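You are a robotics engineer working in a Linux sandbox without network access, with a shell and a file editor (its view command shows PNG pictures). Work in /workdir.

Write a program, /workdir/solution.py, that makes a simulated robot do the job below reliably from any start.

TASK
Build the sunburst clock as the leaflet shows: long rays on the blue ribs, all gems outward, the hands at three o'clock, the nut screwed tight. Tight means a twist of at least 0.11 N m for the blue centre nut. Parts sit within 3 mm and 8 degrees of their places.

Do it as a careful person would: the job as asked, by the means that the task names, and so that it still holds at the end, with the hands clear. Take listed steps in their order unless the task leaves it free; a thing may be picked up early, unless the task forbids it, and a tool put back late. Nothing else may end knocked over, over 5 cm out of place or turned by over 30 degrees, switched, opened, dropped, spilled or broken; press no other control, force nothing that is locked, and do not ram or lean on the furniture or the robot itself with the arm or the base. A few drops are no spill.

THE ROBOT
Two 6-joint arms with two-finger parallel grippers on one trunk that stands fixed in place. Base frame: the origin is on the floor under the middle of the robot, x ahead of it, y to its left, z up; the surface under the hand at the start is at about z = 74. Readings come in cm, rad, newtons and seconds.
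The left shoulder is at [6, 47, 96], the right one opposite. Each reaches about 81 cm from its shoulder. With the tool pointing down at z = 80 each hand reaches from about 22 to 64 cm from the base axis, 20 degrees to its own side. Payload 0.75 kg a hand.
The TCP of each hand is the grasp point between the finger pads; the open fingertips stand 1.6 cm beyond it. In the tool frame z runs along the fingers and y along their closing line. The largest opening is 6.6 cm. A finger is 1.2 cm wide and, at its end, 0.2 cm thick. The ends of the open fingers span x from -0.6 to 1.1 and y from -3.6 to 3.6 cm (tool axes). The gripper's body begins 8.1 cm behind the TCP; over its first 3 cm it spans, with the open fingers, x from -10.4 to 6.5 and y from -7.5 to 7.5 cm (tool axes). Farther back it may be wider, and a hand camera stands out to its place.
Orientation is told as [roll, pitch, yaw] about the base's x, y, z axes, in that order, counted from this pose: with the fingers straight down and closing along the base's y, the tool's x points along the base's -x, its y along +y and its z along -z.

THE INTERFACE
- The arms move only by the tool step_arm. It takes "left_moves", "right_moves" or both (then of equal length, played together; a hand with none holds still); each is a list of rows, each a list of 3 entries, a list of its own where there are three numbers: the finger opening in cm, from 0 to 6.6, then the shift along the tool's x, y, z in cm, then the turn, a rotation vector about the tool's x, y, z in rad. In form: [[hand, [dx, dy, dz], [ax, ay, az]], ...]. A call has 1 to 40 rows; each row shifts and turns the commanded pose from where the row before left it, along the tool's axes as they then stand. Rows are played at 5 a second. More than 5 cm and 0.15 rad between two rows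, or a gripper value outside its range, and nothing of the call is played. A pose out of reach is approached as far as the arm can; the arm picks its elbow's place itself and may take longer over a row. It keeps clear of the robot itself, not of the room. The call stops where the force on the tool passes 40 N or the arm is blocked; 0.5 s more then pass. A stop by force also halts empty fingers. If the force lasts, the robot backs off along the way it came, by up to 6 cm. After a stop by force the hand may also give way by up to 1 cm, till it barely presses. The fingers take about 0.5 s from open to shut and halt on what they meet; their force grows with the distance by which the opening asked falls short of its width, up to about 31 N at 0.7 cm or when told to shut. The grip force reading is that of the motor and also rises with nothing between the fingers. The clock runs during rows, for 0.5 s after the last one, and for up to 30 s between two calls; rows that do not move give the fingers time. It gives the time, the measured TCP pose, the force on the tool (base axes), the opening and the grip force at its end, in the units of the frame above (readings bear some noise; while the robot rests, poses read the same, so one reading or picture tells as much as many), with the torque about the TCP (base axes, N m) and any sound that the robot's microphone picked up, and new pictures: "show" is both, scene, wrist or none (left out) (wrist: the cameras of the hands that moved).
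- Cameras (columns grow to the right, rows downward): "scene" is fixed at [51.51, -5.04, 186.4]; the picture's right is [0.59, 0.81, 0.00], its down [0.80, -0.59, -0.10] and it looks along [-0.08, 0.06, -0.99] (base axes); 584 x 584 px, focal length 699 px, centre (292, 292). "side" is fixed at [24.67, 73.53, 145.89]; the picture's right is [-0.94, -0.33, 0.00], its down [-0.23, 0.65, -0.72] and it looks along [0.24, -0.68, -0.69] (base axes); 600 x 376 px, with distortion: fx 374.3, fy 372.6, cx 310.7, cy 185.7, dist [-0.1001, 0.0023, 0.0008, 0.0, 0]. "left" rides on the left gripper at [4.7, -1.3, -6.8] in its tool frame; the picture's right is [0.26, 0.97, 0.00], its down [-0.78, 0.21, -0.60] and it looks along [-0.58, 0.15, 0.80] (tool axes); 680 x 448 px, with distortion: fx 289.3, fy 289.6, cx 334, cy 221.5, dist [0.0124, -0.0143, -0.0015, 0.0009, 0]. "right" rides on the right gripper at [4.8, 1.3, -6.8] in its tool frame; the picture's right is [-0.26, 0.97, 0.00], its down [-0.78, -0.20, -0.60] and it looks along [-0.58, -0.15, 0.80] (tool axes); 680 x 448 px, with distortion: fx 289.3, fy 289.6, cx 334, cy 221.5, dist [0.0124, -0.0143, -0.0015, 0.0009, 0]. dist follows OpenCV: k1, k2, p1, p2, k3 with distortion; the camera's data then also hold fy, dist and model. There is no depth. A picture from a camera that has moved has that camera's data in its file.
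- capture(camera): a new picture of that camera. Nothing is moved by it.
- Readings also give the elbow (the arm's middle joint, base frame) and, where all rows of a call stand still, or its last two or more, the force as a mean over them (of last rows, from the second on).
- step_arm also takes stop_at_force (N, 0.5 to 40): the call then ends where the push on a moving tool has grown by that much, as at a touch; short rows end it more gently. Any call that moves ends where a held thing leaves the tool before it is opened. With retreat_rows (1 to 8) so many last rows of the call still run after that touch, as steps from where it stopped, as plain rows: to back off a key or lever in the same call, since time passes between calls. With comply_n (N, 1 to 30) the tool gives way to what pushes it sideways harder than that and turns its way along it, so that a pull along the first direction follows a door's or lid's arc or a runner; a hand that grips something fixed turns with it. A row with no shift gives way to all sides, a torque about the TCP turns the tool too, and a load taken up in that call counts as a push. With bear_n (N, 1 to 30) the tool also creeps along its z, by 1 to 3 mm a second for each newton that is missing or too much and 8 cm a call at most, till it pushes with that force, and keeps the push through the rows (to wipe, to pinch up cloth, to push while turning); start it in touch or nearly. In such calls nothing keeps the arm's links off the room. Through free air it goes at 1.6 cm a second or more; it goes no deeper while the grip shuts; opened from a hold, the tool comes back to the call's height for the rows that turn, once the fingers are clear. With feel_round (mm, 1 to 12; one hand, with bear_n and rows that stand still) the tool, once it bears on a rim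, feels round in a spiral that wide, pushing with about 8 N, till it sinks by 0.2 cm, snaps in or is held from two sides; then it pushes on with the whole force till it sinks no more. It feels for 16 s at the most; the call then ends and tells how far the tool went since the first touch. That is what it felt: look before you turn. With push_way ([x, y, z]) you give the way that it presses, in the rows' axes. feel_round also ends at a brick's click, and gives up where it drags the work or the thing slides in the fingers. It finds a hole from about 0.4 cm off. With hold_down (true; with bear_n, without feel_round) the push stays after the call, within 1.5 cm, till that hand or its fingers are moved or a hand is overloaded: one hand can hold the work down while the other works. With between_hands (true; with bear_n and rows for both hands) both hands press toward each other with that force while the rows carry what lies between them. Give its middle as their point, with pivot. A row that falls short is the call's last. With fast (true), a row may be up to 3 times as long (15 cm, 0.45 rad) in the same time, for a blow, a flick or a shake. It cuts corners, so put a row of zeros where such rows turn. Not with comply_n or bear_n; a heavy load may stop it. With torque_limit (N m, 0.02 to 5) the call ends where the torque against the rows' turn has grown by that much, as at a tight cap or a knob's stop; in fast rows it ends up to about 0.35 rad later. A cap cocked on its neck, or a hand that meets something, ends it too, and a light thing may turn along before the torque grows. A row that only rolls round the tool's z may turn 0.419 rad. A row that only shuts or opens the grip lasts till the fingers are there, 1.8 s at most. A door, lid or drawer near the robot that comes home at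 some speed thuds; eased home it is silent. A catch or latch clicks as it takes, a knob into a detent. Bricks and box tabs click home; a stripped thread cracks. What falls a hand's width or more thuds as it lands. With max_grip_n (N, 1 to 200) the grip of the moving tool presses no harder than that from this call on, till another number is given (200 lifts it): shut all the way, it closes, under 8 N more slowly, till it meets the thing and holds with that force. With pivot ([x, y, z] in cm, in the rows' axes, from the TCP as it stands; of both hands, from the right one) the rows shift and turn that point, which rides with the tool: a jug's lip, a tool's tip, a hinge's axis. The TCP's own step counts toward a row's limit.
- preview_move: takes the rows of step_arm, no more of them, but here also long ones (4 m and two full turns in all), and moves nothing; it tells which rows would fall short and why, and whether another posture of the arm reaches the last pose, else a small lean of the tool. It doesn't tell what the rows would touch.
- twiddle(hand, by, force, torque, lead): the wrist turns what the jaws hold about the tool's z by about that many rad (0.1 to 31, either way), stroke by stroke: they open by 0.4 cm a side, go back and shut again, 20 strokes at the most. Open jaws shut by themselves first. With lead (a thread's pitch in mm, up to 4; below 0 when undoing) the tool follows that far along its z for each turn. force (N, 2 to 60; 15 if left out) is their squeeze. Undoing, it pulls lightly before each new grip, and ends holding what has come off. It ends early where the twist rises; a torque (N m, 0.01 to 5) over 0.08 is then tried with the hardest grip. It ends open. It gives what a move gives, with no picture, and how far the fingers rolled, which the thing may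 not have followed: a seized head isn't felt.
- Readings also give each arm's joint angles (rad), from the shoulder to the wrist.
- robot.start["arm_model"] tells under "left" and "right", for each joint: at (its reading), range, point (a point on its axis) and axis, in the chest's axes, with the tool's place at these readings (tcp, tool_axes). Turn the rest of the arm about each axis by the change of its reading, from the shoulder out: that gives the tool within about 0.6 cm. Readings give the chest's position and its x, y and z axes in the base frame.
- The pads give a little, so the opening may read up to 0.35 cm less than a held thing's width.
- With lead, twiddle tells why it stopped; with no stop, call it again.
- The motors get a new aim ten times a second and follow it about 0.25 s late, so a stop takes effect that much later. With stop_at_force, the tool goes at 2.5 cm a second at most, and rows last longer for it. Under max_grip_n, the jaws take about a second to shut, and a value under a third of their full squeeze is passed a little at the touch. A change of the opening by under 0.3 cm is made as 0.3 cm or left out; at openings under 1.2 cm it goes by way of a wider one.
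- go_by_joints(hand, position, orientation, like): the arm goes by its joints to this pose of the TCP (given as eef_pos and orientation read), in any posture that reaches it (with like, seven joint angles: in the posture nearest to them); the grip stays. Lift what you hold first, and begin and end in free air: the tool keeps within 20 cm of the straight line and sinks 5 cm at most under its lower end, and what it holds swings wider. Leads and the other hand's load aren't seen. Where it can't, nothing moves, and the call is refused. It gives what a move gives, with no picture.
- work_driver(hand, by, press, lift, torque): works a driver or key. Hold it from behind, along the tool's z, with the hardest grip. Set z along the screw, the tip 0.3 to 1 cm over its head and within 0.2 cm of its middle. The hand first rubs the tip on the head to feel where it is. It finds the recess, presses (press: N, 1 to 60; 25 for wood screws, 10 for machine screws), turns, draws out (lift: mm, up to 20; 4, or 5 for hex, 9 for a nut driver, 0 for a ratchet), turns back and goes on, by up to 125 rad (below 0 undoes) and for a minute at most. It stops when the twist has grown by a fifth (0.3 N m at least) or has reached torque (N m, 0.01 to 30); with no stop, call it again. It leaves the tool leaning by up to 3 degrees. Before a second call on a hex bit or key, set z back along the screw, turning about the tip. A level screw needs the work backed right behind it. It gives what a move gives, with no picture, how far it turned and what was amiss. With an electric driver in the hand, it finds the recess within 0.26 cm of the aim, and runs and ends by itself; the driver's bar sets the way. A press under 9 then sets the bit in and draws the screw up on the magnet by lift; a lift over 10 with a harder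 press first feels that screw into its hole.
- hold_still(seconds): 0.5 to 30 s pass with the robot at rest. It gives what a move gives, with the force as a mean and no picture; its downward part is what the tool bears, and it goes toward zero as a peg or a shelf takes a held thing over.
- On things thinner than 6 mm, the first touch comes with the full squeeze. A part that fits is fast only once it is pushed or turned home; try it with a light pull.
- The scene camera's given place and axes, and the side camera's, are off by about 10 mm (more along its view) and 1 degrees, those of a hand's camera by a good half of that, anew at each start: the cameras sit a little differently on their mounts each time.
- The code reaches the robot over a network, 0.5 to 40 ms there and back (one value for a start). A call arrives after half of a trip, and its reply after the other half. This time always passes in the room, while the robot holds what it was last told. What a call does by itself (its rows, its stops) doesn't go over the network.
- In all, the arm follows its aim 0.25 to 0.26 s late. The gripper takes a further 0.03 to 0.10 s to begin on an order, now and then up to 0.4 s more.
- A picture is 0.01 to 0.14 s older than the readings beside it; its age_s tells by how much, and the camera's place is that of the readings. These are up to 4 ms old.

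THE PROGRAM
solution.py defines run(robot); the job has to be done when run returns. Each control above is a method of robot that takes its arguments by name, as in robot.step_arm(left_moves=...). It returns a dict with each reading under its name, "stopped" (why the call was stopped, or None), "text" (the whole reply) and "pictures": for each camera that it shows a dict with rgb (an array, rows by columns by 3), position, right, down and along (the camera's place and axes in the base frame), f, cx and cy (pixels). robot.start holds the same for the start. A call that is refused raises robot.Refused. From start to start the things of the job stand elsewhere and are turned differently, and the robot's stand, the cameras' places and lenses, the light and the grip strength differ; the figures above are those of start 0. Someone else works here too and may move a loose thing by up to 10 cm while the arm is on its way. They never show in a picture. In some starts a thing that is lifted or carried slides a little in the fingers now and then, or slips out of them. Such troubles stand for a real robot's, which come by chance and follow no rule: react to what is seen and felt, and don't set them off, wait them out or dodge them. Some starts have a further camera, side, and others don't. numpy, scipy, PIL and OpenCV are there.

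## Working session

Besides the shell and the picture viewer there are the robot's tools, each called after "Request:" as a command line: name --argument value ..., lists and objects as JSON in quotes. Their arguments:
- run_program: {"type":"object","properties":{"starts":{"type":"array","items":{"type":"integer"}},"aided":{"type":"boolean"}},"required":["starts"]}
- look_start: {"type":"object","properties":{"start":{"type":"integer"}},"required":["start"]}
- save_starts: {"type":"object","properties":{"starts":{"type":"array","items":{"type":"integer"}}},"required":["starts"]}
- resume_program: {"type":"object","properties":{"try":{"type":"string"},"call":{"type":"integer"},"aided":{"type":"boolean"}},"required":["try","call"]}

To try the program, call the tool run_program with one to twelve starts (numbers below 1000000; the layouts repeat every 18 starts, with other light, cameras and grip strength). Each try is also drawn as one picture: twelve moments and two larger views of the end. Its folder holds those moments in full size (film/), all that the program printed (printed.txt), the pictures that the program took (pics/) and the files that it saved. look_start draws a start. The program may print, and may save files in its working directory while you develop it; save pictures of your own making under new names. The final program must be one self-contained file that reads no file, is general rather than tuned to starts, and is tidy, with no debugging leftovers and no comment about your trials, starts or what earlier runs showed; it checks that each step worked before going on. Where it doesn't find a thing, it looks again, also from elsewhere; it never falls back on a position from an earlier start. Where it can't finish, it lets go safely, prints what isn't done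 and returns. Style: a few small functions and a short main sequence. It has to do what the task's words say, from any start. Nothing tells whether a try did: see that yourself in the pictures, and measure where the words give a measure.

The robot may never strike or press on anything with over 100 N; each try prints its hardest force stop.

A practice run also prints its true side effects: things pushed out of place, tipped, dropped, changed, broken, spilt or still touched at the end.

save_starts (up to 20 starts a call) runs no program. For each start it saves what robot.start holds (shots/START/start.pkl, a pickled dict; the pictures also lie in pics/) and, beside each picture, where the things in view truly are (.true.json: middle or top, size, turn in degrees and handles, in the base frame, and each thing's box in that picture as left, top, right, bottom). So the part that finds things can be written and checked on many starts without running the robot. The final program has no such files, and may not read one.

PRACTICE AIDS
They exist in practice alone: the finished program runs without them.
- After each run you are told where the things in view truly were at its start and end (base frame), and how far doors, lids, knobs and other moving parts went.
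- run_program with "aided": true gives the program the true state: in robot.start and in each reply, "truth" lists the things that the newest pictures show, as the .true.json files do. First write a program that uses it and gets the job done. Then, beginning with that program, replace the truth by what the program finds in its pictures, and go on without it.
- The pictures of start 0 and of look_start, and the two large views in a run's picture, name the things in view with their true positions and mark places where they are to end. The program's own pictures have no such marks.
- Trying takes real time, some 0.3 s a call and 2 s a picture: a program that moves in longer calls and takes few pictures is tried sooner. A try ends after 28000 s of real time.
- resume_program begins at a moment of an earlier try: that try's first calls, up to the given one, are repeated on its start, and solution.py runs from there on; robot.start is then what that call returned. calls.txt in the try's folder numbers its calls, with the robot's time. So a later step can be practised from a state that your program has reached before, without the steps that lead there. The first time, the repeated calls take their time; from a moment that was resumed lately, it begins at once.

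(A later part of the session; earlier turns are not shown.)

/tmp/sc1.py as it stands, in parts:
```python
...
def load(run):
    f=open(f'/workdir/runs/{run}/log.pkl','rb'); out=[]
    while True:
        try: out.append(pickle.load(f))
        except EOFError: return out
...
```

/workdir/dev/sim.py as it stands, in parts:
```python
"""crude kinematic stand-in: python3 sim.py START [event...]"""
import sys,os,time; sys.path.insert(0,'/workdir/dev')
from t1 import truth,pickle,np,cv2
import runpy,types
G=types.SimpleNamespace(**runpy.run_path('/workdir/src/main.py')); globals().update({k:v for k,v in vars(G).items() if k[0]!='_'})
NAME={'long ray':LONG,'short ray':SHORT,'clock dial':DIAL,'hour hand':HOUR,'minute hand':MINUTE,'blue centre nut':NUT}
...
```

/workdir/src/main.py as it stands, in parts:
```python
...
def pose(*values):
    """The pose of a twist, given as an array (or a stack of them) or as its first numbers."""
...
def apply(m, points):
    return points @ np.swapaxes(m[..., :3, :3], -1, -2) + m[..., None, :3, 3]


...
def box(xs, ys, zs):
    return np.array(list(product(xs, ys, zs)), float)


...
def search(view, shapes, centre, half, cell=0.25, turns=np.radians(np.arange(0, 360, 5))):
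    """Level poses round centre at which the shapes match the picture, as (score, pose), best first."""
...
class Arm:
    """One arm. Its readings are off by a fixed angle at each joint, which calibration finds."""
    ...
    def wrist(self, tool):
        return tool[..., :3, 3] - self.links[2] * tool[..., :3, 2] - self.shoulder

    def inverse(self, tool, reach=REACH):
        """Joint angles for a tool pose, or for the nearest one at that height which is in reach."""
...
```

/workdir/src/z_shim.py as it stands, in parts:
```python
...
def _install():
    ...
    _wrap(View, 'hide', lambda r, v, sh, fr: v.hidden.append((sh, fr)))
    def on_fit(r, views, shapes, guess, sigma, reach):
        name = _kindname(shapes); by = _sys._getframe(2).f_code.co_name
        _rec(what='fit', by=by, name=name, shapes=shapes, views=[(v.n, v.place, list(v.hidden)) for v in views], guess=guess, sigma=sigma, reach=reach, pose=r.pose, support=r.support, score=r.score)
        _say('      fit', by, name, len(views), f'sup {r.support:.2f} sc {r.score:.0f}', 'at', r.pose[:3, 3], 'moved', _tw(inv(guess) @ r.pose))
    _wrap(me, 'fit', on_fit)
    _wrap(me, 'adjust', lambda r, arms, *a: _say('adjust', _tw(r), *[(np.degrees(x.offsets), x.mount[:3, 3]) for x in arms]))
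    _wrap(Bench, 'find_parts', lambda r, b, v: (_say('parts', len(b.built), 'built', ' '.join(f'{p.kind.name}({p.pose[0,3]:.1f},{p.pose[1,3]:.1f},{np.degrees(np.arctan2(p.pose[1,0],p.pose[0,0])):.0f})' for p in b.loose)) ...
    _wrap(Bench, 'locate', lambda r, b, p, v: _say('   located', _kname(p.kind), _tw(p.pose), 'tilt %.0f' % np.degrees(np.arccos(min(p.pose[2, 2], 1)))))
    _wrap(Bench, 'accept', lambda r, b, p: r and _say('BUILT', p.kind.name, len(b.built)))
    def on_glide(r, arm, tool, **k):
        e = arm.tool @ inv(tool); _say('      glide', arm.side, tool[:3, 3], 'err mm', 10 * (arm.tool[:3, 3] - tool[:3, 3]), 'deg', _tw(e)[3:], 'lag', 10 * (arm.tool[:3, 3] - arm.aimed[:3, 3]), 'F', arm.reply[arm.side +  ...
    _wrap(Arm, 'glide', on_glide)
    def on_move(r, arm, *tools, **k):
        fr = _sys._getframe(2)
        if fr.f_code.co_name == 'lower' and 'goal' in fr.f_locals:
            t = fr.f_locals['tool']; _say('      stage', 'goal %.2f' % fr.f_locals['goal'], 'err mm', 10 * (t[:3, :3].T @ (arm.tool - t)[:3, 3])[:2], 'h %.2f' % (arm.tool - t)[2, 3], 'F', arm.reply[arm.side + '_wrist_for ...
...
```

```bash
cd /workdir; cat > /tmp/sc2.py <<'EOF'
import sys,re; sys.path.insert(0,'/workdir/dev'); sys.path.insert(0,'/workdir/src')
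import pickle, numpy as np, base
np.set_printoptions(precision=1, suppress=True, linewidth=200)
import main as M
L=base.load('/workdir/runs/020_start0')
class R: start=L[0]['reply']
a=M.Arm(R,'right')
D=pickle.load(open('/workdir/runs/020_start0/probe.pkl','rb'))
rows=[]; other=0; free=[]
for far,k,t in D:
    m=re.search(r"row (\d+): the arm would meet the robot's body; short by ([\d.]+) cm",t)
    if m and int(m[1])>k:
        j=int(m[1])-k
        T=M.pose(-(j-0.5))@far; rows.append(T)
    elif 'short' in t: other+=1; 
    else: free.append(M.pose(-30)@far)
print(len(D),len(rows),other,len(free))
from collections import Counter
print(Counter(re.sub(r'[\d.]+','',t.split('(')[-1])[:70] for _,_,t in D))
rows.sort(key=lambda T:T[1,3])
C=M.box((-10.4,6.5),(-7.5,7.5),(-8.1,-11.1))
for T in rows[::2]:
    w=a.wrist(T)+a.shoulder; c=M.apply(T,C); q=a.inverse(T)
    print('tcp',T[:3,3],'wrist',w,'r %.1f'%np.hypot(*w[:2]),'minx',c[c[:,0].argmin()],'q',q, 'tilt %.0f'%np.degrees(np.arccos(-T[2,2])))
pickle.dump((rows,free),open('/tmp/sc.pkl','wb'))
EOF
python3 /tmp/sc2.py
```

```text
371 287 32 52
Counter({"row : the arm would meet the robot's body; short by  cm and  rad; no c": 287, 'every row is in reach': 52, ' is at the shoulder); short by  cm and  rad; no clear posture reaches ': 29, "row : the arm can't take that pose from this posture; short by  cm and": 2, ' is at the shoulder); short by  cm and  rad; another posture of the ar': 1})
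tcp [ 29.5 -59.9  77.5] wrist [ 23.2 -62.1  96.3] r 66.3 minx [ 14.  -62.9  83.7] q [-0.7  0.4  2.4  1.   0.4  2. ] tilt 20
tcp [ 22.5 -59.6  81.9] wrist [ 21.4 -61.8 101.7] r 65.4 minx [ 12.  -62.   92.2] q [-0.8  0.1  2.4  0.2  0.7 -1.9] tilt 7
tcp [ 19.5 -59.5  80.9] wrist [  9.8 -70.   94.9] r 70.7 minx [  5.  -68.2  80.2] q [-1.4  0.5  2.4  0.7  1.   1.3] tilt 46
tcp [ 24.5 -59.   83.5] wrist [ 15.9 -71.8  96.1] r 73.6 minx [ 11.9 -70.   81.2] q [-1.2  0.5  2.2  0.8  1.2  0.1] tilt 51
tcp [ 22.5 -58.8  76.7] wrist [ 27.4 -63.4  95.5] r 69.1 minx [ 12.8 -65.6  86.2] q [-0.7  0.5  2.2  0.   0.8  1.4] tilt 20
tcp [ 25.5 -57.6  80.9] wrist [ 18.  -67.7  96.4] r 70.0 minx [ 11.7 -67.3  82.1] q [-1.   0.4  2.3  0.8  0.9  0.3] tilt 39
tcp [ 19.5 -57.4  85.7] wrist [ 12.9 -60.6 104.3] r 61.9 minx [  6.5 -58.8  92.8] q [-1.1 -0.2  2.6  0.5  0.8 -2.3] tilt 22
tcp [ 27.5 -57.   77.7] wrist [ 18.4 -48.3  93.2] r 51.7 minx [ 11.1 -56.1  81.8] q [-0.1  0.5  2.7 -2.5  0.7 -1.6] tilt 39
tcp [ 21.5 -56.8  83.3] wrist [ 21.2 -66.6 100.8] r 69.9 minx [ 10.2 -67.8  89.7] q [-0.9  0.3  2.3  0.4  1.   0.8] tilt 29
tcp [ 18.5 -56.   83.1] wrist [ 15.4 -71.8  94.9] r 73.4 minx [  8.5 -60.5  93.2] q [-1.2  0.5  2.2  0.5  1.3 -1.8] tilt 54
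tcp [ 22.5 -55.6  76.5] wrist [ 21.8 -56.4  96.4] r 60.5 minx [ 10.  -51.8  87.3] q [-0.5  0.3  2.5  0.2  0.3  2.1] tilt 3
tcp [ 23.5 -54.   77.2] wrist [ 23.6 -62.9  95.1] r 67.1 minx [ 13.3 -64.5  81.1] q [-0.7  0.5  2.3  0.5  0.7  0.7] tilt 26
tcp [ 31.5 -53.3  82. ] wrist [ 20.9 -53.4  99. ] r 57.4 minx [ 15.5 -48.5  85.2] q [-0.4  0.1  2.6  2.   0.2  0.6] tilt 32
tcp [ 20.5 -52.9  87.3] wrist [ 19.  -60.6 105.7] r 63.5 minx [ 10.8 -48.4 100.5] q [-0.8 -0.1  2.4  0.4  1.1 -2.7] tilt 23
tcp [ 30.5 -52.8  81. ] wrist [ 16.1 -45.8  92.9] r 48.6 minx [ 15.9 -59.8  85.9] q [ 0.1  0.5  2.8 -2.6  1.1 -1.9] tilt 53
tcp [ 22.5 -52.2  76.2] wrist [ 22.5 -67.7  88.8] r 71.3 minx [  9.8 -59.7  84.6] q [-0.9  0.8  2.2  0.6  1.   1.2] tilt 51
tcp [ 25.5 -51.7  78.3] wrist [ 19.8 -45.8  96.5] r 49.9 minx [ 14.9 -54.9  88.2] q [ 0.1  0.2  2.7 -1.7  0.3  1.9] tilt 24
tcp [ 21.5 -51.5  80.9] wrist [ 26.8 -51.1 100.2] r 57.7 minx [ 11.3 -52.2  92.1] q [-0.2  0.2  2.4 -0.1  0.8  2.3] tilt 15
tcp [ 23.5 -51.4  80.8] wrist [ 23.6 -51.  100.7] r 56.1 minx [ 13.6 -50.8  88.9] q [-0.2  0.1  2.5 -0.   0.5 -1. ] tilt 1
tcp [ 18.5 -50.5  87.7] wrist [ 21.4 -51.  107.4] r 55.3 minx [  7.  -51.7  97.5] q [-0.2 -0.3  2.5 -0.   1.1 -2.8] tilt 9
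tcp [ 23.5 -50.3  78.1] wrist [ 23.5 -51.7  98. ] r 56.8 minx [ 13.6 -51.8  89.1] q [-0.3  0.2  2.5  0.2  0.4 -1.4] tilt 4
tcp [ 21.5 -49.7  86.8] wrist [ 21.5 -49.7 106.8] r 54.2 minx [  9.7 -54.9  97.9] q [-0.2 -0.3  2.5  0.   0.9  1.9] tilt 0
tcp [ 25.5 -49.5  85.8] wrist [ 20.3 -59.4 102.3] r 62.8 minx [ 10.7 -56.3  90.3] q [-0.7  0.   2.5  0.8  0.9  2.3] tilt 34
tcp [ 19.5 -49.2  87.2] wrist [ 20.5 -59.7 104.1] r 63.1 minx [ 10.1 -52.4  95.3] q [-0.7 -0.   2.4  0.4  1.2 -1.7] tilt 32
tcp [ 20.5 -49.   87.7] wrist [ 22.9 -43.2 106.7] r 48.9 minx [ 11.9 -48.4  97.1] q [ 0.2 -0.2  2.5 -0.3  1.1 -0.7] tilt 18
tcp [ 26.5 -48.8  81.7] wrist [ 19.8 -48.6 100.5] r 52.5 minx [ 13.8 -46.1  88.9] q [-0.1 -0.   2.7  0.2  0.2  0.9] tilt 19
tcp [ 28.5 -48.6  76.4] wrist [ 18.5 -43.3  92.8] r 47.0 minx [ 14.  -54.5  83. ] q [ 0.3  0.5  2.7 -2.4  0.6 -1.8] tilt 35
tcp [ 33.5 -48.2  79.1] wrist [ 18.8 -43.9  91.9] r 47.7 minx [ 18.  -42.   76.4] q [ 0.2  0.6  2.7 -2.7  1.  -0.4] tilt 50
tcp [ 25.5 -47.5  80.8] wrist [ 21.4 -33.5  94.5] r 39.7 minx [ 13.3 -35.7  81.3] q [ 0.7  0.4  2.5 -1.   0.9 -0.4] tilt 47
tcp [ 22.5 -46.9  87.9] wrist [ 17.9 -43.4 107. ] r 47.0 minx [  7.8 -48.4  96.2] q [ 0.3 -0.4  2.6 -0.3  0.8 -2.3] tilt 17
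tcp [ 22.5 -46.7  87.4] wrist [ 18.9 -31.2  99.4] r 36.5 minx [ 11.4 -41.6  95.8] q [ 0.9  0.2  2.4 -0.7  1.3  0.1] tilt 53
tcp [ 19.5 -46.5  85.5] wrist [ 21.1 -46.4 105.4] r 51.0 minx [ 10.6 -43.8  94.3] q [ 0.  -0.2  2.5 -0.   0.9 -0.5] tilt 5
tcp [ 25.5 -46.2  85.9] wrist [ 17.9 -37.3 102.1] r 41.4 minx [ 14.2 -33.7  87.4] q [ 0.7 -0.1  2.6 -0.9  0.8 -0.3] tilt 36
tcp [ 32.5 -46.2  85. ] wrist [ 18.4 -42.9  98.7] r 46.7 minx [ 16.9 -52.7  86.7] q [ 0.3  0.1  2.7 -2.3  0.5 -0.7] tilt 47
tcp [ 29.5 -46.1  76.8] wrist [ 17.9 -53.8  91.2] r 56.7 minx [ 14.2 -41.5  82.4] q [-0.5  0.6  2.7  2.2  0.8  1.8] tilt 44
tcp [ 20.5 -45.9  80.7] wrist [ 27.6 -45.   99.3] r 52.8 minx [ 11.5 -44.1  92.7] q [ 0.1  0.2  2.4 -0.   0.9  2.7] tilt 21
tcp [ 21.5 -45.6  87.4] wrist [ 19.6 -53.5 105.7] r 57.0 minx [ 10.8 -47.5  97.7] q [-0.4 -0.2  2.5  0.5  1.   0.4] tilt 24
tcp [ 21.5 -45.4  86.2] wrist [ 20.8 -46.5 106.1] r 50.9 minx [  8.8 -49.7  96.6] q [ 0.  -0.3  2.5  0.1  0.8  2.2] tilt 4
tcp [ 22.5 -44.9  86. ] wrist [ 16.2 -33.7 101.3] r 37.4 minx [  9.6 -41.1  92.5] q [ 0.9  0.   2.6 -0.8  1.   2.1] tilt 40
tcp [ 24.5 -44.2  81.7] wrist [ 22.2 -46.6 101.4] r 51.6 minx [ 12.8 -52.7  90.5] q [ 0.  -0.   2.6  0.3  0.5  1.7] tilt 10
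tcp [ 24.5 -43.7  80.5] wrist [ 17.9 -46.4  99.1] r 49.7 minx [ 11.5 -44.   87.7] q [ 0.1 -0.   2.7  1.   0.1 -1.7] tilt 21
tcp [ 22.5 -43.6  79.1] wrist [ 23.1 -43.1  99. ] r 48.9 minx [ 15.4 -36.7  87.2] q [ 0.2  0.2  2.5 -0.   0.5  0.1] tilt 2
tcp [ 22.5 -43.1  86. ] wrist [ 18.3 -53.7 102.4] r 56.8 minx [ 10.7 -46.2  94.5] q [-0.5 -0.1  2.6  0.8  0.9 -1.7] tilt 35
tcp [ 20.5 -42.2  79.1] wrist [ 22.7 -47.4  98.2] r 52.6 minx [ 13.4 -50.2  86.2] q [-0.   0.2  2.6  0.5  0.6 -0.3] tilt 16
tcp [ 22.5 -41.9  84.4] wrist [ 22.5 -57.5  96.8] r 61.8 minx [ 12.6 -51.   90.8] q [-0.6  0.3  2.5  0.8  1.1 -2.2] tilt 52
tcp [ 21.5 -41.6  79.4] wrist [ 26.8 -37.2  98.2] r 45.8 minx [ 14.  -47.1  91.4] q [ 0.4  0.3  2.4 -0.1  0.8  2.4] tilt 20
tcp [ 23.5 -40.3  79.5] wrist [ 22.7 -39.5  99.5] r 45.5 minx [ 10.6 -36.9  90. ] q [ 0.4  0.2  2.5 -0.1  0.5 -1.7] tilt 3
tcp [ 23.5 -39.6  76.6] wrist [ 20.6 -27.1  91.9] r 34.1 minx [  9.8 -30.9  81.4] q [ 0.9  0.6  2.3 -0.7  0.9 -2. ] tilt 40
tcp [ 21.5 -39.2  84.2] wrist [ 18.3 -33.1 102.9] r 37.8 minx [ 11.  -40.6  94.7] q [ 0.8  0.   2.5 -0.4  0.8 -0.2] tilt 20
tcp [ 19.5 -38.6  85.3] wrist [ 16.1 -32.3 103.9] r 36.1 minx [  5.3 -38.4  94.5] q [ 1.  -0.1  2.5 -0.4  0.9 -1.5] tilt 21
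tcp [ 21.5 -38.4  83. ] wrist [ 21.2 -37.8 102.9] r 43.4 minx [ 11.5 -38.8  94. ] q [ 0.5 -0.   2.5 -0.1  0.7 -0.3] tilt 2
tcp [ 22.5 -38.4  79.8] wrist [ 24.1 -41.5  99.4] r 48.0 minx [ 12.9 -32.3  89.7] q [ 0.3  0.2  2.5  0.3  0.5 -1.9] tilt 10
tcp [ 22.5 -37.8  76. ] wrist [ 26.6 -34.5  95.2] r 43.6 minx [ 16.4 -42.   86.4] q [ 0.5  0.5  2.3 -0.1  0.6 -0.9] tilt 15
tcp [ 21.5 -37.3  87.8] wrist [ 11.3 -43.6 103.7] r 45.1 minx [  7.9 -42.6  90.8] q [ 0.6 -0.7  2.8 -0.   0.3 -0.5] tilt 37
tcp [ 22.5 -37.   82.3] wrist [ 19.3 -43.3 101. ] r 47.5 minx [ 10.9 -47.7  88.6] q [ 0.3 -0.1  2.7  0.7  0.4  1.5] tilt 21
tcp [ 20.5 -36.7  80. ] wrist [ 28.  -39.   98.4] r 48.0 minx [ 11.8 -36.2  92.4] q [ 0.3  0.3  2.3  0.3  0.8 -2.3] tilt 23
tcp [ 24.5 -36.7  76.6] wrist [ 24.3 -30.8  95.7] r 39.3 minx [ 16.7 -39.5  89. ] q [ 0.7  0.4  2.3 -0.4  0.6 -0.5] tilt 17
tcp [ 21.5 -36.3  82. ] wrist [ 26.6 -37.8 101.2] r 46.2 minx [ 14.1 -38.3  92.2] q [ 0.4  0.2  2.4  0.2  0.8 -0.7] tilt 16
tcp [ 21.5 -36.1  84.5] wrist [ 19.4 -40.8 103.8] r 45.2 minx [ 11.2 -34.7  95.3] q [ 0.4 -0.2  2.6  0.3  0.6  1.4] tilt 15
tcp [ 18.5 -35.7  84.9] wrist [ 14.6 -37.5 104.4] r 40.2 minx [  8.1 -31.2  94.6] q [ 0.8 -0.3  2.6 -0.2  0.6  0.7] tilt 13
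tcp [ 28.5 -35.5  81.2] wrist [ 25.5 -50.4  94.2] r 56.5 minx [ 14.2 -42.8  86.6] q [-0.2  0.5  2.5  1.4  0.9  1. ] tilt 49
tcp [ 28.5 -35.2  80.3] wrist [ 16.8 -29.2  95.3] r 33.7 minx [ 14.  -33.2  82.9] q [ 1.   0.4  2.4 -1.3  0.7  1.3] tilt 41
tcp [ 19.5 -34.7  83.7] wrist [ 18.5 -30.8 103.3] r 35.9 minx [ 10.4 -27.7  93.2] q [ 0.9  0.1  2.4 -0.2  0.8  0.7] tilt 12
tcp [ 20.5 -34.2  78.1] wrist [ 19.7 -25.7  96.2] r 32.4 minx [  8.3 -34.2  89.9] q [ 1.   0.4  2.3 -0.4  0.8 -1.6] tilt 25
tcp [ 23.5 -33.8  78.9] wrist [ 22.6 -45.7  94.9] r 51.0 minx [ 14.6 -48.   81.8] q [0.1 0.4 2.6 1.5 0.6 0.3] tilt 37
tcp [ 23.5 -33.5  81.6] wrist [ 21.1 -43.   99. ] r 47.8 minx [ 14.2 -43.5  87.6] q [ 0.3  0.1  2.6  1.3  0.5 -2.4] tilt 29
tcp [ 18.5 -33.1  84.1] wrist [ 11.9 -37.8 102.4] r 39.6 minx [  8.5 -28.1  93.9] q [ 1.  -0.3  2.7 -0.5  0.3  1.4] tilt 24
tcp [ 21.5 -32.5  82.9] wrist [ 18.7 -32.2 102.6] r 37.2 minx [  7.2 -31.9  92. ] q [ 0.9  0.   2.4 -0.2  0.6 -1.4] tilt 8
tcp [ 22.5 -32.3  75.7] wrist [ 27.  -25.   93.8] r 36.8 minx [ 11.9 -26.8  85.1] q [ 0.8  0.6  2.1 -0.1  0.9 -1.4] tilt 25
tcp [ 21.5 -31.5  76.1] wrist [ 19.1 -28.8  95.7] r 34.5 minx [  9.2 -23.7  84.8] q [ 0.9  0.4  2.4 -0.5  0.4 -1.9] tilt 10
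tcp [ 19.5 -31.1  87.4] wrist [ 18.1 -40.6 105. ] r 44.4 minx [  7.2 -41.   93.8] q [ 0.5 -0.3  2.6  0.7  0.6  2. ] tilt 29
tcp [ 23.5 -30.7  79.7] wrist [ 22.3 -18.2  95.2] r 28.7 minx [ 13.2 -22.2  86.3] q [ 1.1  0.6  2.  -0.4  1.2  0.7] tilt 39
tcp [ 23.5 -30.4  75.6] wrist [ 22.7 -30.9  95.6] r 38.4 minx [ 14.  -26.8  86.5] q [ 0.8  0.4  2.4 -0.   0.3  0.3] tilt 3
tcp [ 24.5 -29.7  78.8] wrist [ 22.  -14.3  91.2] r 26.2 minx [ 13.3 -21.3  83.9] q [ 1.1  0.8  1.8 -0.5  1.3  2.4] tilt 52
tcp [ 22.5 -29.3  79.8] wrist [ 23.3 -23.3  98.8] r 33.0 minx [ 12.5 -34.   90.2] q [ 0.9  0.4  2.1 -0.2  0.9  3. ] tilt 18
tcp [ 22.5 -28.6  80. ] wrist [ 21.5 -33.9  99.2] r 40.1 minx [  9.4 -34.   89.3] q [0.7 0.2 2.4 0.6 0.3 2.5] tilt 16
tcp [ 23.5 -28.5  78. ] wrist [ 23.  -22.8  97.2] r 32.4 minx [ 13.5 -23.7  87.9] q [ 1.   0.5  2.1 -0.3  0.8  2.2] tilt 16
tcp [ 33.5 -27.8  81.8] wrist [ 17.5 -27.8  93.9] r 32.8 minx [ 17.5 -23.   79. ] q [ 1.   0.5  2.4 -1.9  0.8 -0.6] tilt 53
tcp [ 26.5 -27.6  76. ] wrist [ 20.2 -21.4  93.9] r 29.4 minx [ 13.7 -23.9  82.5] q [ 1.1  0.6  2.1 -0.7  0.7  0.9] tilt 26
tcp [ 24.5 -26.9  79.5] wrist [ 21.5 -32.5  98.4] r 39.0 minx [ 13.2 -37.6  86.2] q [0.8 0.3 2.4 0.7 0.2 1.9] tilt 19
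tcp [ 21.5 -26.7  80.1] wrist [ 23.4 -30.5  99.6] r 38.5 minx [ 12.5 -27.1  89.2] q [ 0.8  0.3  2.3  0.4  0.5 -0.3] tilt 12
tcp [ 22.5 -26.7  79.9] wrist [ 21.4 -25.5  99.8] r 33.4 minx [ 12.3 -28.5  90.6] q [ 0.9  0.3  2.2 -0.1  0.6  1.7] tilt 4
tcp [ 28.5 -25.8  77.4] wrist [ 18.1 -17.1  92. ] r 24.9 minx [ 16.1 -28.4  85.2] q [ 1.2  0.7  2.  -0.9  1.   0.2] tilt 43
tcp [ 23.5 -25.3  77.5] wrist [ 22.9 -16.   95.1] r 27.9 minx [ 13.4 -21.7  87.8] q [ 1.1  0.7  1.9 -0.3  1.   2. ] tilt 28
tcp [ 21.5 -24.3  75.8] wrist [ 25.2 -31.2  94.2] r 40.1 minx [ 13.5 -30.   84.1] q [0.7 0.5 2.3 1.  0.5 0.3] tilt 23
tcp [ 22.5 -23.8  78.2] wrist [ 26.2 -29.3  97. ] r 39.3 minx [ 13.5 -33.4  85.7] q [0.7 0.4 2.2 0.7 0.5 2. ] tilt 19
tcp [ 25.5 -23.4  78.8] wrist [ 17.6 -24.3  97.1] r 30.0 minx [  9.3 -23.8  83.9] q [ 1.1  0.4  2.3 -1.   0.4 -0.5] tilt 23
tcp [ 23.5 -22.2  82.3] wrist [ 19.1 -11.3  98.4] r 22.2 minx [ 13.6 -22.3  93.4] q [ 1.2  0.6  1.8 -0.4  1.3 -0.1] tilt 36
tcp [ 21.5 -21.6  78.7] wrist [ 27.5 -26.4  97.1] r 38.1 minx [ 16.  -33.6  86.1] q [0.8 0.5 2.1 0.6 0.7 1.9] tilt 23
tcp [ 18.5 -21.3  84.1] wrist [ 10.6 -20.7 102.4] r 23.3 minx [  2.9 -25.2  89.6] q [ 1.4  0.3  2.2 -0.6  0.7 -1. ] tilt 23
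tcp [ 29.5 -20.9  76. ] wrist [ 26.6 -10.9  93.1] r 28.8 minx [ 16.9 -10.7  80.9] q [ 1.1  0.8  1.6 -0.4  1.1 -2. ] tilt 31
tcp [ 24.5 -20.8  76.8] wrist [ 26.1 -33.2  92.4] r 42.2 minx [ 16.  -33.3  78.2] q [0.6 0.6 2.3 1.7 0.6 0.7] tilt 39
tcp [ 21.5 -20.2  80. ] wrist [ 21.5 -17.9  99.8] r 28.0 minx [ 12.  -22.   88.3] q [ 1.1  0.5  2.  -0.1  0.8  1.7] tilt 7
tcp [ 21.5 -19.9  75.9] wrist [ 28.7 -15.3  93.9] r 32.5 minx [ 15.1 -17.3  86.7] q [1.  0.8 1.7 0.2 1.1 0. ] tilt 25
tcp [ 20.5 -19.2  84. ] wrist [ 7.9 -9.  95.7] r 12.0 minx [  6.4 -20.2  88.7] q [ 1.5  0.7  1.8 -0.7  1.4  2.1] tilt 54
tcp [ 21.5 -18.7  82.7] wrist [ 20.5 -21.6 102.5] r 29.7 minx [  9.5 -14.5  94. ] q [ 1.1  0.3  2.1  0.1  0.6 -1. ] tilt 9
tcp [ 29.5 -18.3  82.5] wrist [ 14.7 -12.7  94.7] r 19.4 minx [ 15.6 -22.5  85.7] q [ 1.3  0.7  1.9 -1.1  1.1  0.5] tilt 52
tcp [ 21.5 -17.5  83.1] wrist [ 18.  -18.9 102.7] r 26.1 minx [  9.1 -10.9  92.7] q [ 1.2  0.3  2.1 -0.2  0.6 -0.6] tilt 11
tcp [ 21.5 -16.8  81.2] wrist [ 19.8 -15.1 101. ] r 24.9 minx [ 11.3 -19.3  91.7] q [ 1.2  0.5  1.9 -0.2  0.8  1.8] tilt 7
tcp [ 20.5 -16.1  84.5] wrist [ 17.4 -31.3  97.1] r 35.8 minx [ 10.5 -26.9  86.5] q [ 0.9  0.3  2.5  2.5  0.6 -2.9] tilt 51
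tcp [ 22.5 -15.4  82.2] wrist [ 17.7 -12.2 101.3] r 21.5 minx [11.4 -4.7 89.3] q [ 1.2  0.5  1.8 -0.4  0.9 -0.2] tilt 17
tcp [ 25.5 -15.2  81.8] wrist [ 13.  -19.4  96.8] r 23.4 minx [  8.8 -17.9  81.8] q [ 1.3  0.5  2.2 -1.5  0.6  0. ] tilt 41
tcp [ 20.5 -14.9  82. ] wrist [ 27.6 -16.1 100.6] r 32.0 minx [ 14.2 -14.8  93.1] q [ 1.   0.6  1.8  0.4  1.  -0.1] tilt 21
tcp [ 28.5 -14.4  77.1] wrist [20.9 -4.2 92.5] r 21.3 minx [14.  -5.8 78.6] q [ 1.2  0.9  1.4 -0.6  1.3 -0.6] tilt 40
tcp [ 20.5 -13.9  84.5] wrist [ 20.6 -26.4 100.1] r 33.5 minx [ 12.2 -11.4  97. ] q [ 1.   0.3  2.3  1.6  0.4 -2.2] tilt 39
tcp [ 28.5 -13.7  78. ] wrist [19.9 -2.9 92.4] r 20.1 minx [13.4 -6.  78.6] q [ 1.3  1.   1.4 -0.6  1.3 -0.6] tilt 44
tcp [ 21.2 -13.4  83.2] wrist [ 28.2  -7.1 100.8] r 29.1 minx [14.7 -9.5 93.5] q [1.1 0.8 1.4 0.2 1.4 0.2] tilt 28
tcp [ 21.5 -12.6  85.4] wrist [ 9.4 -4.8 99.3] r 10.6 minx [  4.7 -10.6  85.6] q [ 1.5  0.7  1.6 -0.7  1.4 -2. ] tilt 46
tcp [ 21.  -12.4  76.6] wrist [ 28.7 -11.2  94.9] r 30.8 minx [ 13.4 -17.1  88.8] q [1.  0.8 1.6 0.3 1.  2.9] tilt 23
tcp [ 18.5 -11.3  84.6] wrist [ 17.3  -9.8 104.5] r 19.9 minx [  8.  -10.   95.1] q [ 1.3  0.5  1.7 -0.1  1.   2.2] tilt 6
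tcp [ 20.5 -11.   79.7] wrist [ 21.5 -10.4  99.7] r 23.9 minx [  9.1 -15.7  88.5] q [ 1.2  0.6  1.7  0.   0.9 -1.8] tilt 3
tcp [ 28.5 -10.5  75.8] wrist [ 16.  -16.5  90.2] r 23.0 minx [ 13.9 -12.7  77.6] q [ 1.3  0.8  2.  -1.9  0.6 -2.4] tilt 44
tcp [19.5 -9.7 82.1] wrist [ 20.9 -10.  102. ] r 23.2 minx [11.9 -4.2 90.9] q [1.2 0.6 1.7 0.1 0.9 0.9] tilt 4
tcp [21.5 -8.9 82.3] wrist [ 18.8  -9.8 102. ] r 21.2 minx [ 10.6 -12.2  91.8] q [ 1.2  0.6  1.7 -0.2  0.8  0.2] tilt 8
tcp [21.5 -8.8 84.1] wrist [ 9.2 -0.8 97.7] r 9.3 minx [  9.2 -12.7  91.6] q [ 1.5  0.8  1.4 -0.7  1.4  1.7] tilt 47
tcp [22.7 -8.7 79.9] wrist [21.1 -1.9 98.6] r 21.2 minx [12.5 -1.9 88.4] q [ 1.2  0.9  1.3 -0.2  1.3  0.8] tilt 21
tcp [23.5 -8.2 83.4] wrist [15.2 -0.3 99.7] r 15.2 minx [ 9.9 -5.6 88.8] q [ 1.4  0.8  1.3 -0.5  1.4  0.6] tilt 35
tcp [16.8 -8.  84.9] wrist [ 21.4  -0.1 102.6] r 21.4 minx [ 6.3 -5.3 95.6] q [ 1.3  0.8  1.2  0.1  1.6 -1.4] tilt 27
tcp [23.2 -7.9 79.7] wrist [21.1 -0.2 98. ] r 21.1 minx [13.6 -8.8 91.1] q [ 1.3  0.9  1.2 -0.2  1.3 -0.1] tilt 24
tcp [22.5 -7.7 79.1] wrist [ 19.5 -12.   98.3] r 22.9 minx [  8.7 -13.4  87.1] q [ 1.2  0.6  1.8 -0.1  0.5 -1.5] tilt 15
tcp [21.6 -7.4 83.1] wrist [ 27.3  -7.4 102.2] r 28.3 minx [16.2 -1.5 93.1] q [1.1 0.7 1.4 0.3 1.1 2.4] tilt 17
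tcp [22.5 -6.1 77.1] wrist [21.7 -5.6 97.1] r 22.4 minx [ 13.5 -10.9  88. ] q [ 1.2  0.8  1.5 -0.1  0.8  1.6] tilt 3
tcp [22.3 -5.6 76.1] wrist [26.3 -5.8 95.7] r 26.9 minx [ 15.7 -11.1  85.7] q [ 1.1  0.9  1.4  0.2  0.9 -0.5] tilt 11
tcp [18.8 -5.5 79.1] wrist [28.  -4.5 96.8] r 28.4 minx [ 16.6 -12.3  89.7] q [1.1 0.9 1.3 0.4 1.2 0.9] tilt 27
tcp [21.5 -5.3 82.6] wrist [ 16.6 -11.9 100.8] r 20.4 minx [  7.  -11.7  88.5] q [ 1.3  0.5  1.8 -0.4  0.4 -1.2] tilt 24
tcp [31.5 -4.4 78.3] wrist [21.8 -1.8 95.5] r 21.8 minx [14.9 -4.7 81.8] q [ 1.2  0.9  1.3 -0.7  1.  -1. ] tilt 30
tcp [22.8 -4.3 79.5] wrist [22.2  1.3 98.7] r 22.2 minx [ 14.  -10.5  92.6] q [ 1.2  1.   1.1 -0.1  1.3  3. ] tilt 16
tcp [22.1 -4.  78.3] wrist [26.4 -3.1 97.8] r 26.6 minx [15.3  5.8 87.7] q [ 1.1  0.9  1.3  0.2  1.1 -0.7] tilt 13
tcp [23.  -3.7 80.7] wrist [ 21.1  -2.1 100.5] r 21.2 minx [12.2 -1.3 90.7] q [ 1.2  0.8  1.3 -0.1  1.   2.3] tilt 7
tcp [22.  -3.6 81.4] wrist [ 22.9  -4.8 101.3] r 23.4 minx [ 9.9 -1.  90.3] q [ 1.2  0.7  1.4  0.1  0.9 -1.1] tilt 4
tcp [24.5 -3.3 77.2] wrist [20.2 -4.7 96.6] r 20.7 minx [ 9.6 -2.8 85.3] q [ 1.2  0.8  1.5 -0.3  0.7 -1. ] tilt 13
tcp [22.7 -3.2 85.3] wrist [ 9.9  6.4 97.1] r 11.8 minx [ 8.6 -4.6 89.8] q [ 1.5  1.1  1.  -0.7  1.7  0.1] tilt 53
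tcp [23.  -2.7 82.3] wrist [14.4  4.4 98.9] r 15.1 minx [ 7.7  4.4 84.8] q [ 1.4  1.   1.1 -0.5  1.4 -0.6] tilt 34
tcp [22.  -2.5 78.5] wrist [22.1 -0.2 98.3] r 22.1 minx [ 9.6  1.7 86.3] q [ 1.2  0.9  1.2 -0.   1.1 -2.3] tilt 6
tcp [21.6 -2.2 78. ] wrist [27.9 -4.5 96.8] r 28.3 minx [14.   3.4 89.8] q [ 1.1  0.9  1.3  0.4  1.  -1.1] tilt 19
tcp [23.6 -1.2 77.9] wrist [23.5 -1.4 97.9] r 23.5 minx [ 14.9 -10.8  88.9] q [ 1.2  0.9  1.3 -0.   1.   2.9] tilt 1
tcp [24.5 -1.  79.3] wrist [18.1  1.4 98. ] r 18.1 minx [11.8  2.5 86.3] q [ 1.3  0.9  1.2 -0.4  1.1  0.9] tilt 20
tcp [22.5 -0.4 81.9] wrist [ 20.9   0.4 101.8] r 20.9 minx [12.9  9.4 91.8] q [ 1.3  0.9  1.2 -0.1  1.1 -0.4] tilt 5
tcp [20.6  0.2 83. ] wrist [ 19.9  -0.5 103. ] r 19.9 minx [10.3  0.3 93.8] q [ 1.3  0.8  1.3 -0.   1.   0.5] tilt 3
tcp [22.5  1.2 81.2] wrist [12.6 -5.4 97.3] r 13.7 minx [ 8.6  1.5 86.6] q [ 1.4  0.7  1.6 -1.   0.5  1.7] tilt 37
tcp [20.5  2.  83.8] wrist [ 16.3 -13.6  95.6] r 21.3 minx [ 7.3 -1.  94.1] q [1.3 0.6 1.9 3.  0.4 1.4] tilt 54
tcp [24.5  3.8 82.4] wrist [ 20.2 -10.1  96.1] r 22.6 minx [12.5 -8.2 82.7] q [1.2 0.7 1.7 2.7 0.1 0.4] tilt 47
tcp [24.5  4.3 79.7] wrist [21.4 -6.1 96.4] r 22.2 minx [10.1 -0.7 87.1] q [ 1.2  0.8  1.5  0.2  0.2 -1.4] tilt 33
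tcp [20.5  4.6 83.5] wrist [ 8.4 -4.  96.9] r 9.3 minx [ 5.9  3.6 86.2] q [ 1.5  0.8  1.6 -1.3  0.6  2. ] tilt 48
```

```bash
cd /workdir; cat > /tmp/sc3.py <<'EOF'
import sys,re; sys.path.insert(0,'/workdir/dev'); sys.path.insert(0,'/workdir/src')
import pickle, numpy as np, base
np.set_printoptions(precision=1, suppress=True, linewidth=200)
import main as M
L=base.load('/workdir/runs/020_start0')
class R: start=L[0]['reply']
a=M.Arm(R,'right')
rows,free=pickle.load(open('/tmp/sc.pkl','rb')); rows=np.array(rows); free=np.array(free)
from scipy.optimize import differential_evolution
def pts(p):
    xm,wm,xr,xp,wp,zb=p
    return np.vstack([M.box([0],(-3.6,3.6),[1.6,-2]),M.box([-xm],(-wm,0,wm),(-8.1,-zb)),M.box((-xr,xr),(-7.5,7.5),(-8.1,-11.1)),M.box([xp],(-wp,wp),(-6,-11.1)),M.box([0],[0],[-20])])
def viol(T,p):
    X,Z,Rb,Zb=p[:4]; c=M.apply(T,pts(p[4:]))
    v1=np.minimum(X-c[...,0],Z-c[...,2]); v2=np.minimum(Rb-np.hypot(c[...,0]-6,c[...,1]+47),Zb-c[...,2])
    return np.maximum(v1,v2).max(-1)
def cost(p): return np.log1p(viol(rows,p)**2).sum()+np.log1p(np.maximum(viol(free,p),0)**2).sum()
r=differential_evolution(cost,[(15,25),(75,90),(3,15),(85,110),(5,11),(0,7.5),(1,6),(4,8),(0,7),(9,16)],seed=0,maxiter=150,tol=1e-4)
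print(r.x,r.fun); v=viol(rows,r.x); print(np.quantile(v,[0,.02,.1,.5,.9,.98,1]))
for T,x in zip(rows,v):
    if x<-1.5: print(x.round(1),T[:3,3],a.wrist(T)+a.shoulder,a.inverse(T))
EOF
python3 /tmp/sc3.py
```

```text
[18.6 83.4 11.4 89.9  9.5  1.9  1.   4.   3.  11.5] 104.24131057982356
[-2.9 -1.6 -1.1 -0.   0.8  1.6  4.5]
-2.9 [ 22.5 -46.9  87.9] [ 17.9 -43.4 107. ] [ 0.3 -0.4  2.6 -0.3  0.8 -2.3]
-1.7 [ 22.5 -43.6  79.1] [ 23.1 -43.1  99. ] [ 0.2  0.2  2.5 -0.   0.5  0.1]
-1.5 [ 24.5 -37.6  78.5] [ 22.5 -35.3  98.3] [ 0.6  0.3  2.5 -0.4  0.4 -1.2]
-1.6 [ 21.5 -33.9  79.9] [ 19.7 -30.3  99.4] [ 0.9  0.2  2.4 -0.3  0.6  0.9]
-1.7 [ 25.5 -32.   81.9] [ 16.3 -27.7  99.2] [ 1.1  0.3  2.4 -0.9  0.7  0.8]
-1.7 [ 22.5 -26.7  79.9] [ 21.4 -25.5  99.8] [ 0.9  0.3  2.2 -0.1  0.6  1.7]
-1.6 [ 23.8 -13.8  79.2] [24.1 -3.6 96.4] [ 1.2  0.9  1.4 -0.2  1.4 -0.5]
-1.6 [23.5 -8.2 83.4] [15.2 -0.3 99.7] [ 1.4  0.8  1.3 -0.5  1.4  0.6]
-1.6 [22.5 -7.7 79.1] [ 19.5 -12.   98.3] [ 1.2  0.6  1.8 -0.1  0.5 -1.5]
-2.0 [22.  -2.5 78.5] [22.1 -0.2 98.3] [ 1.2  0.9  1.2 -0.   1.1 -2.3]
```

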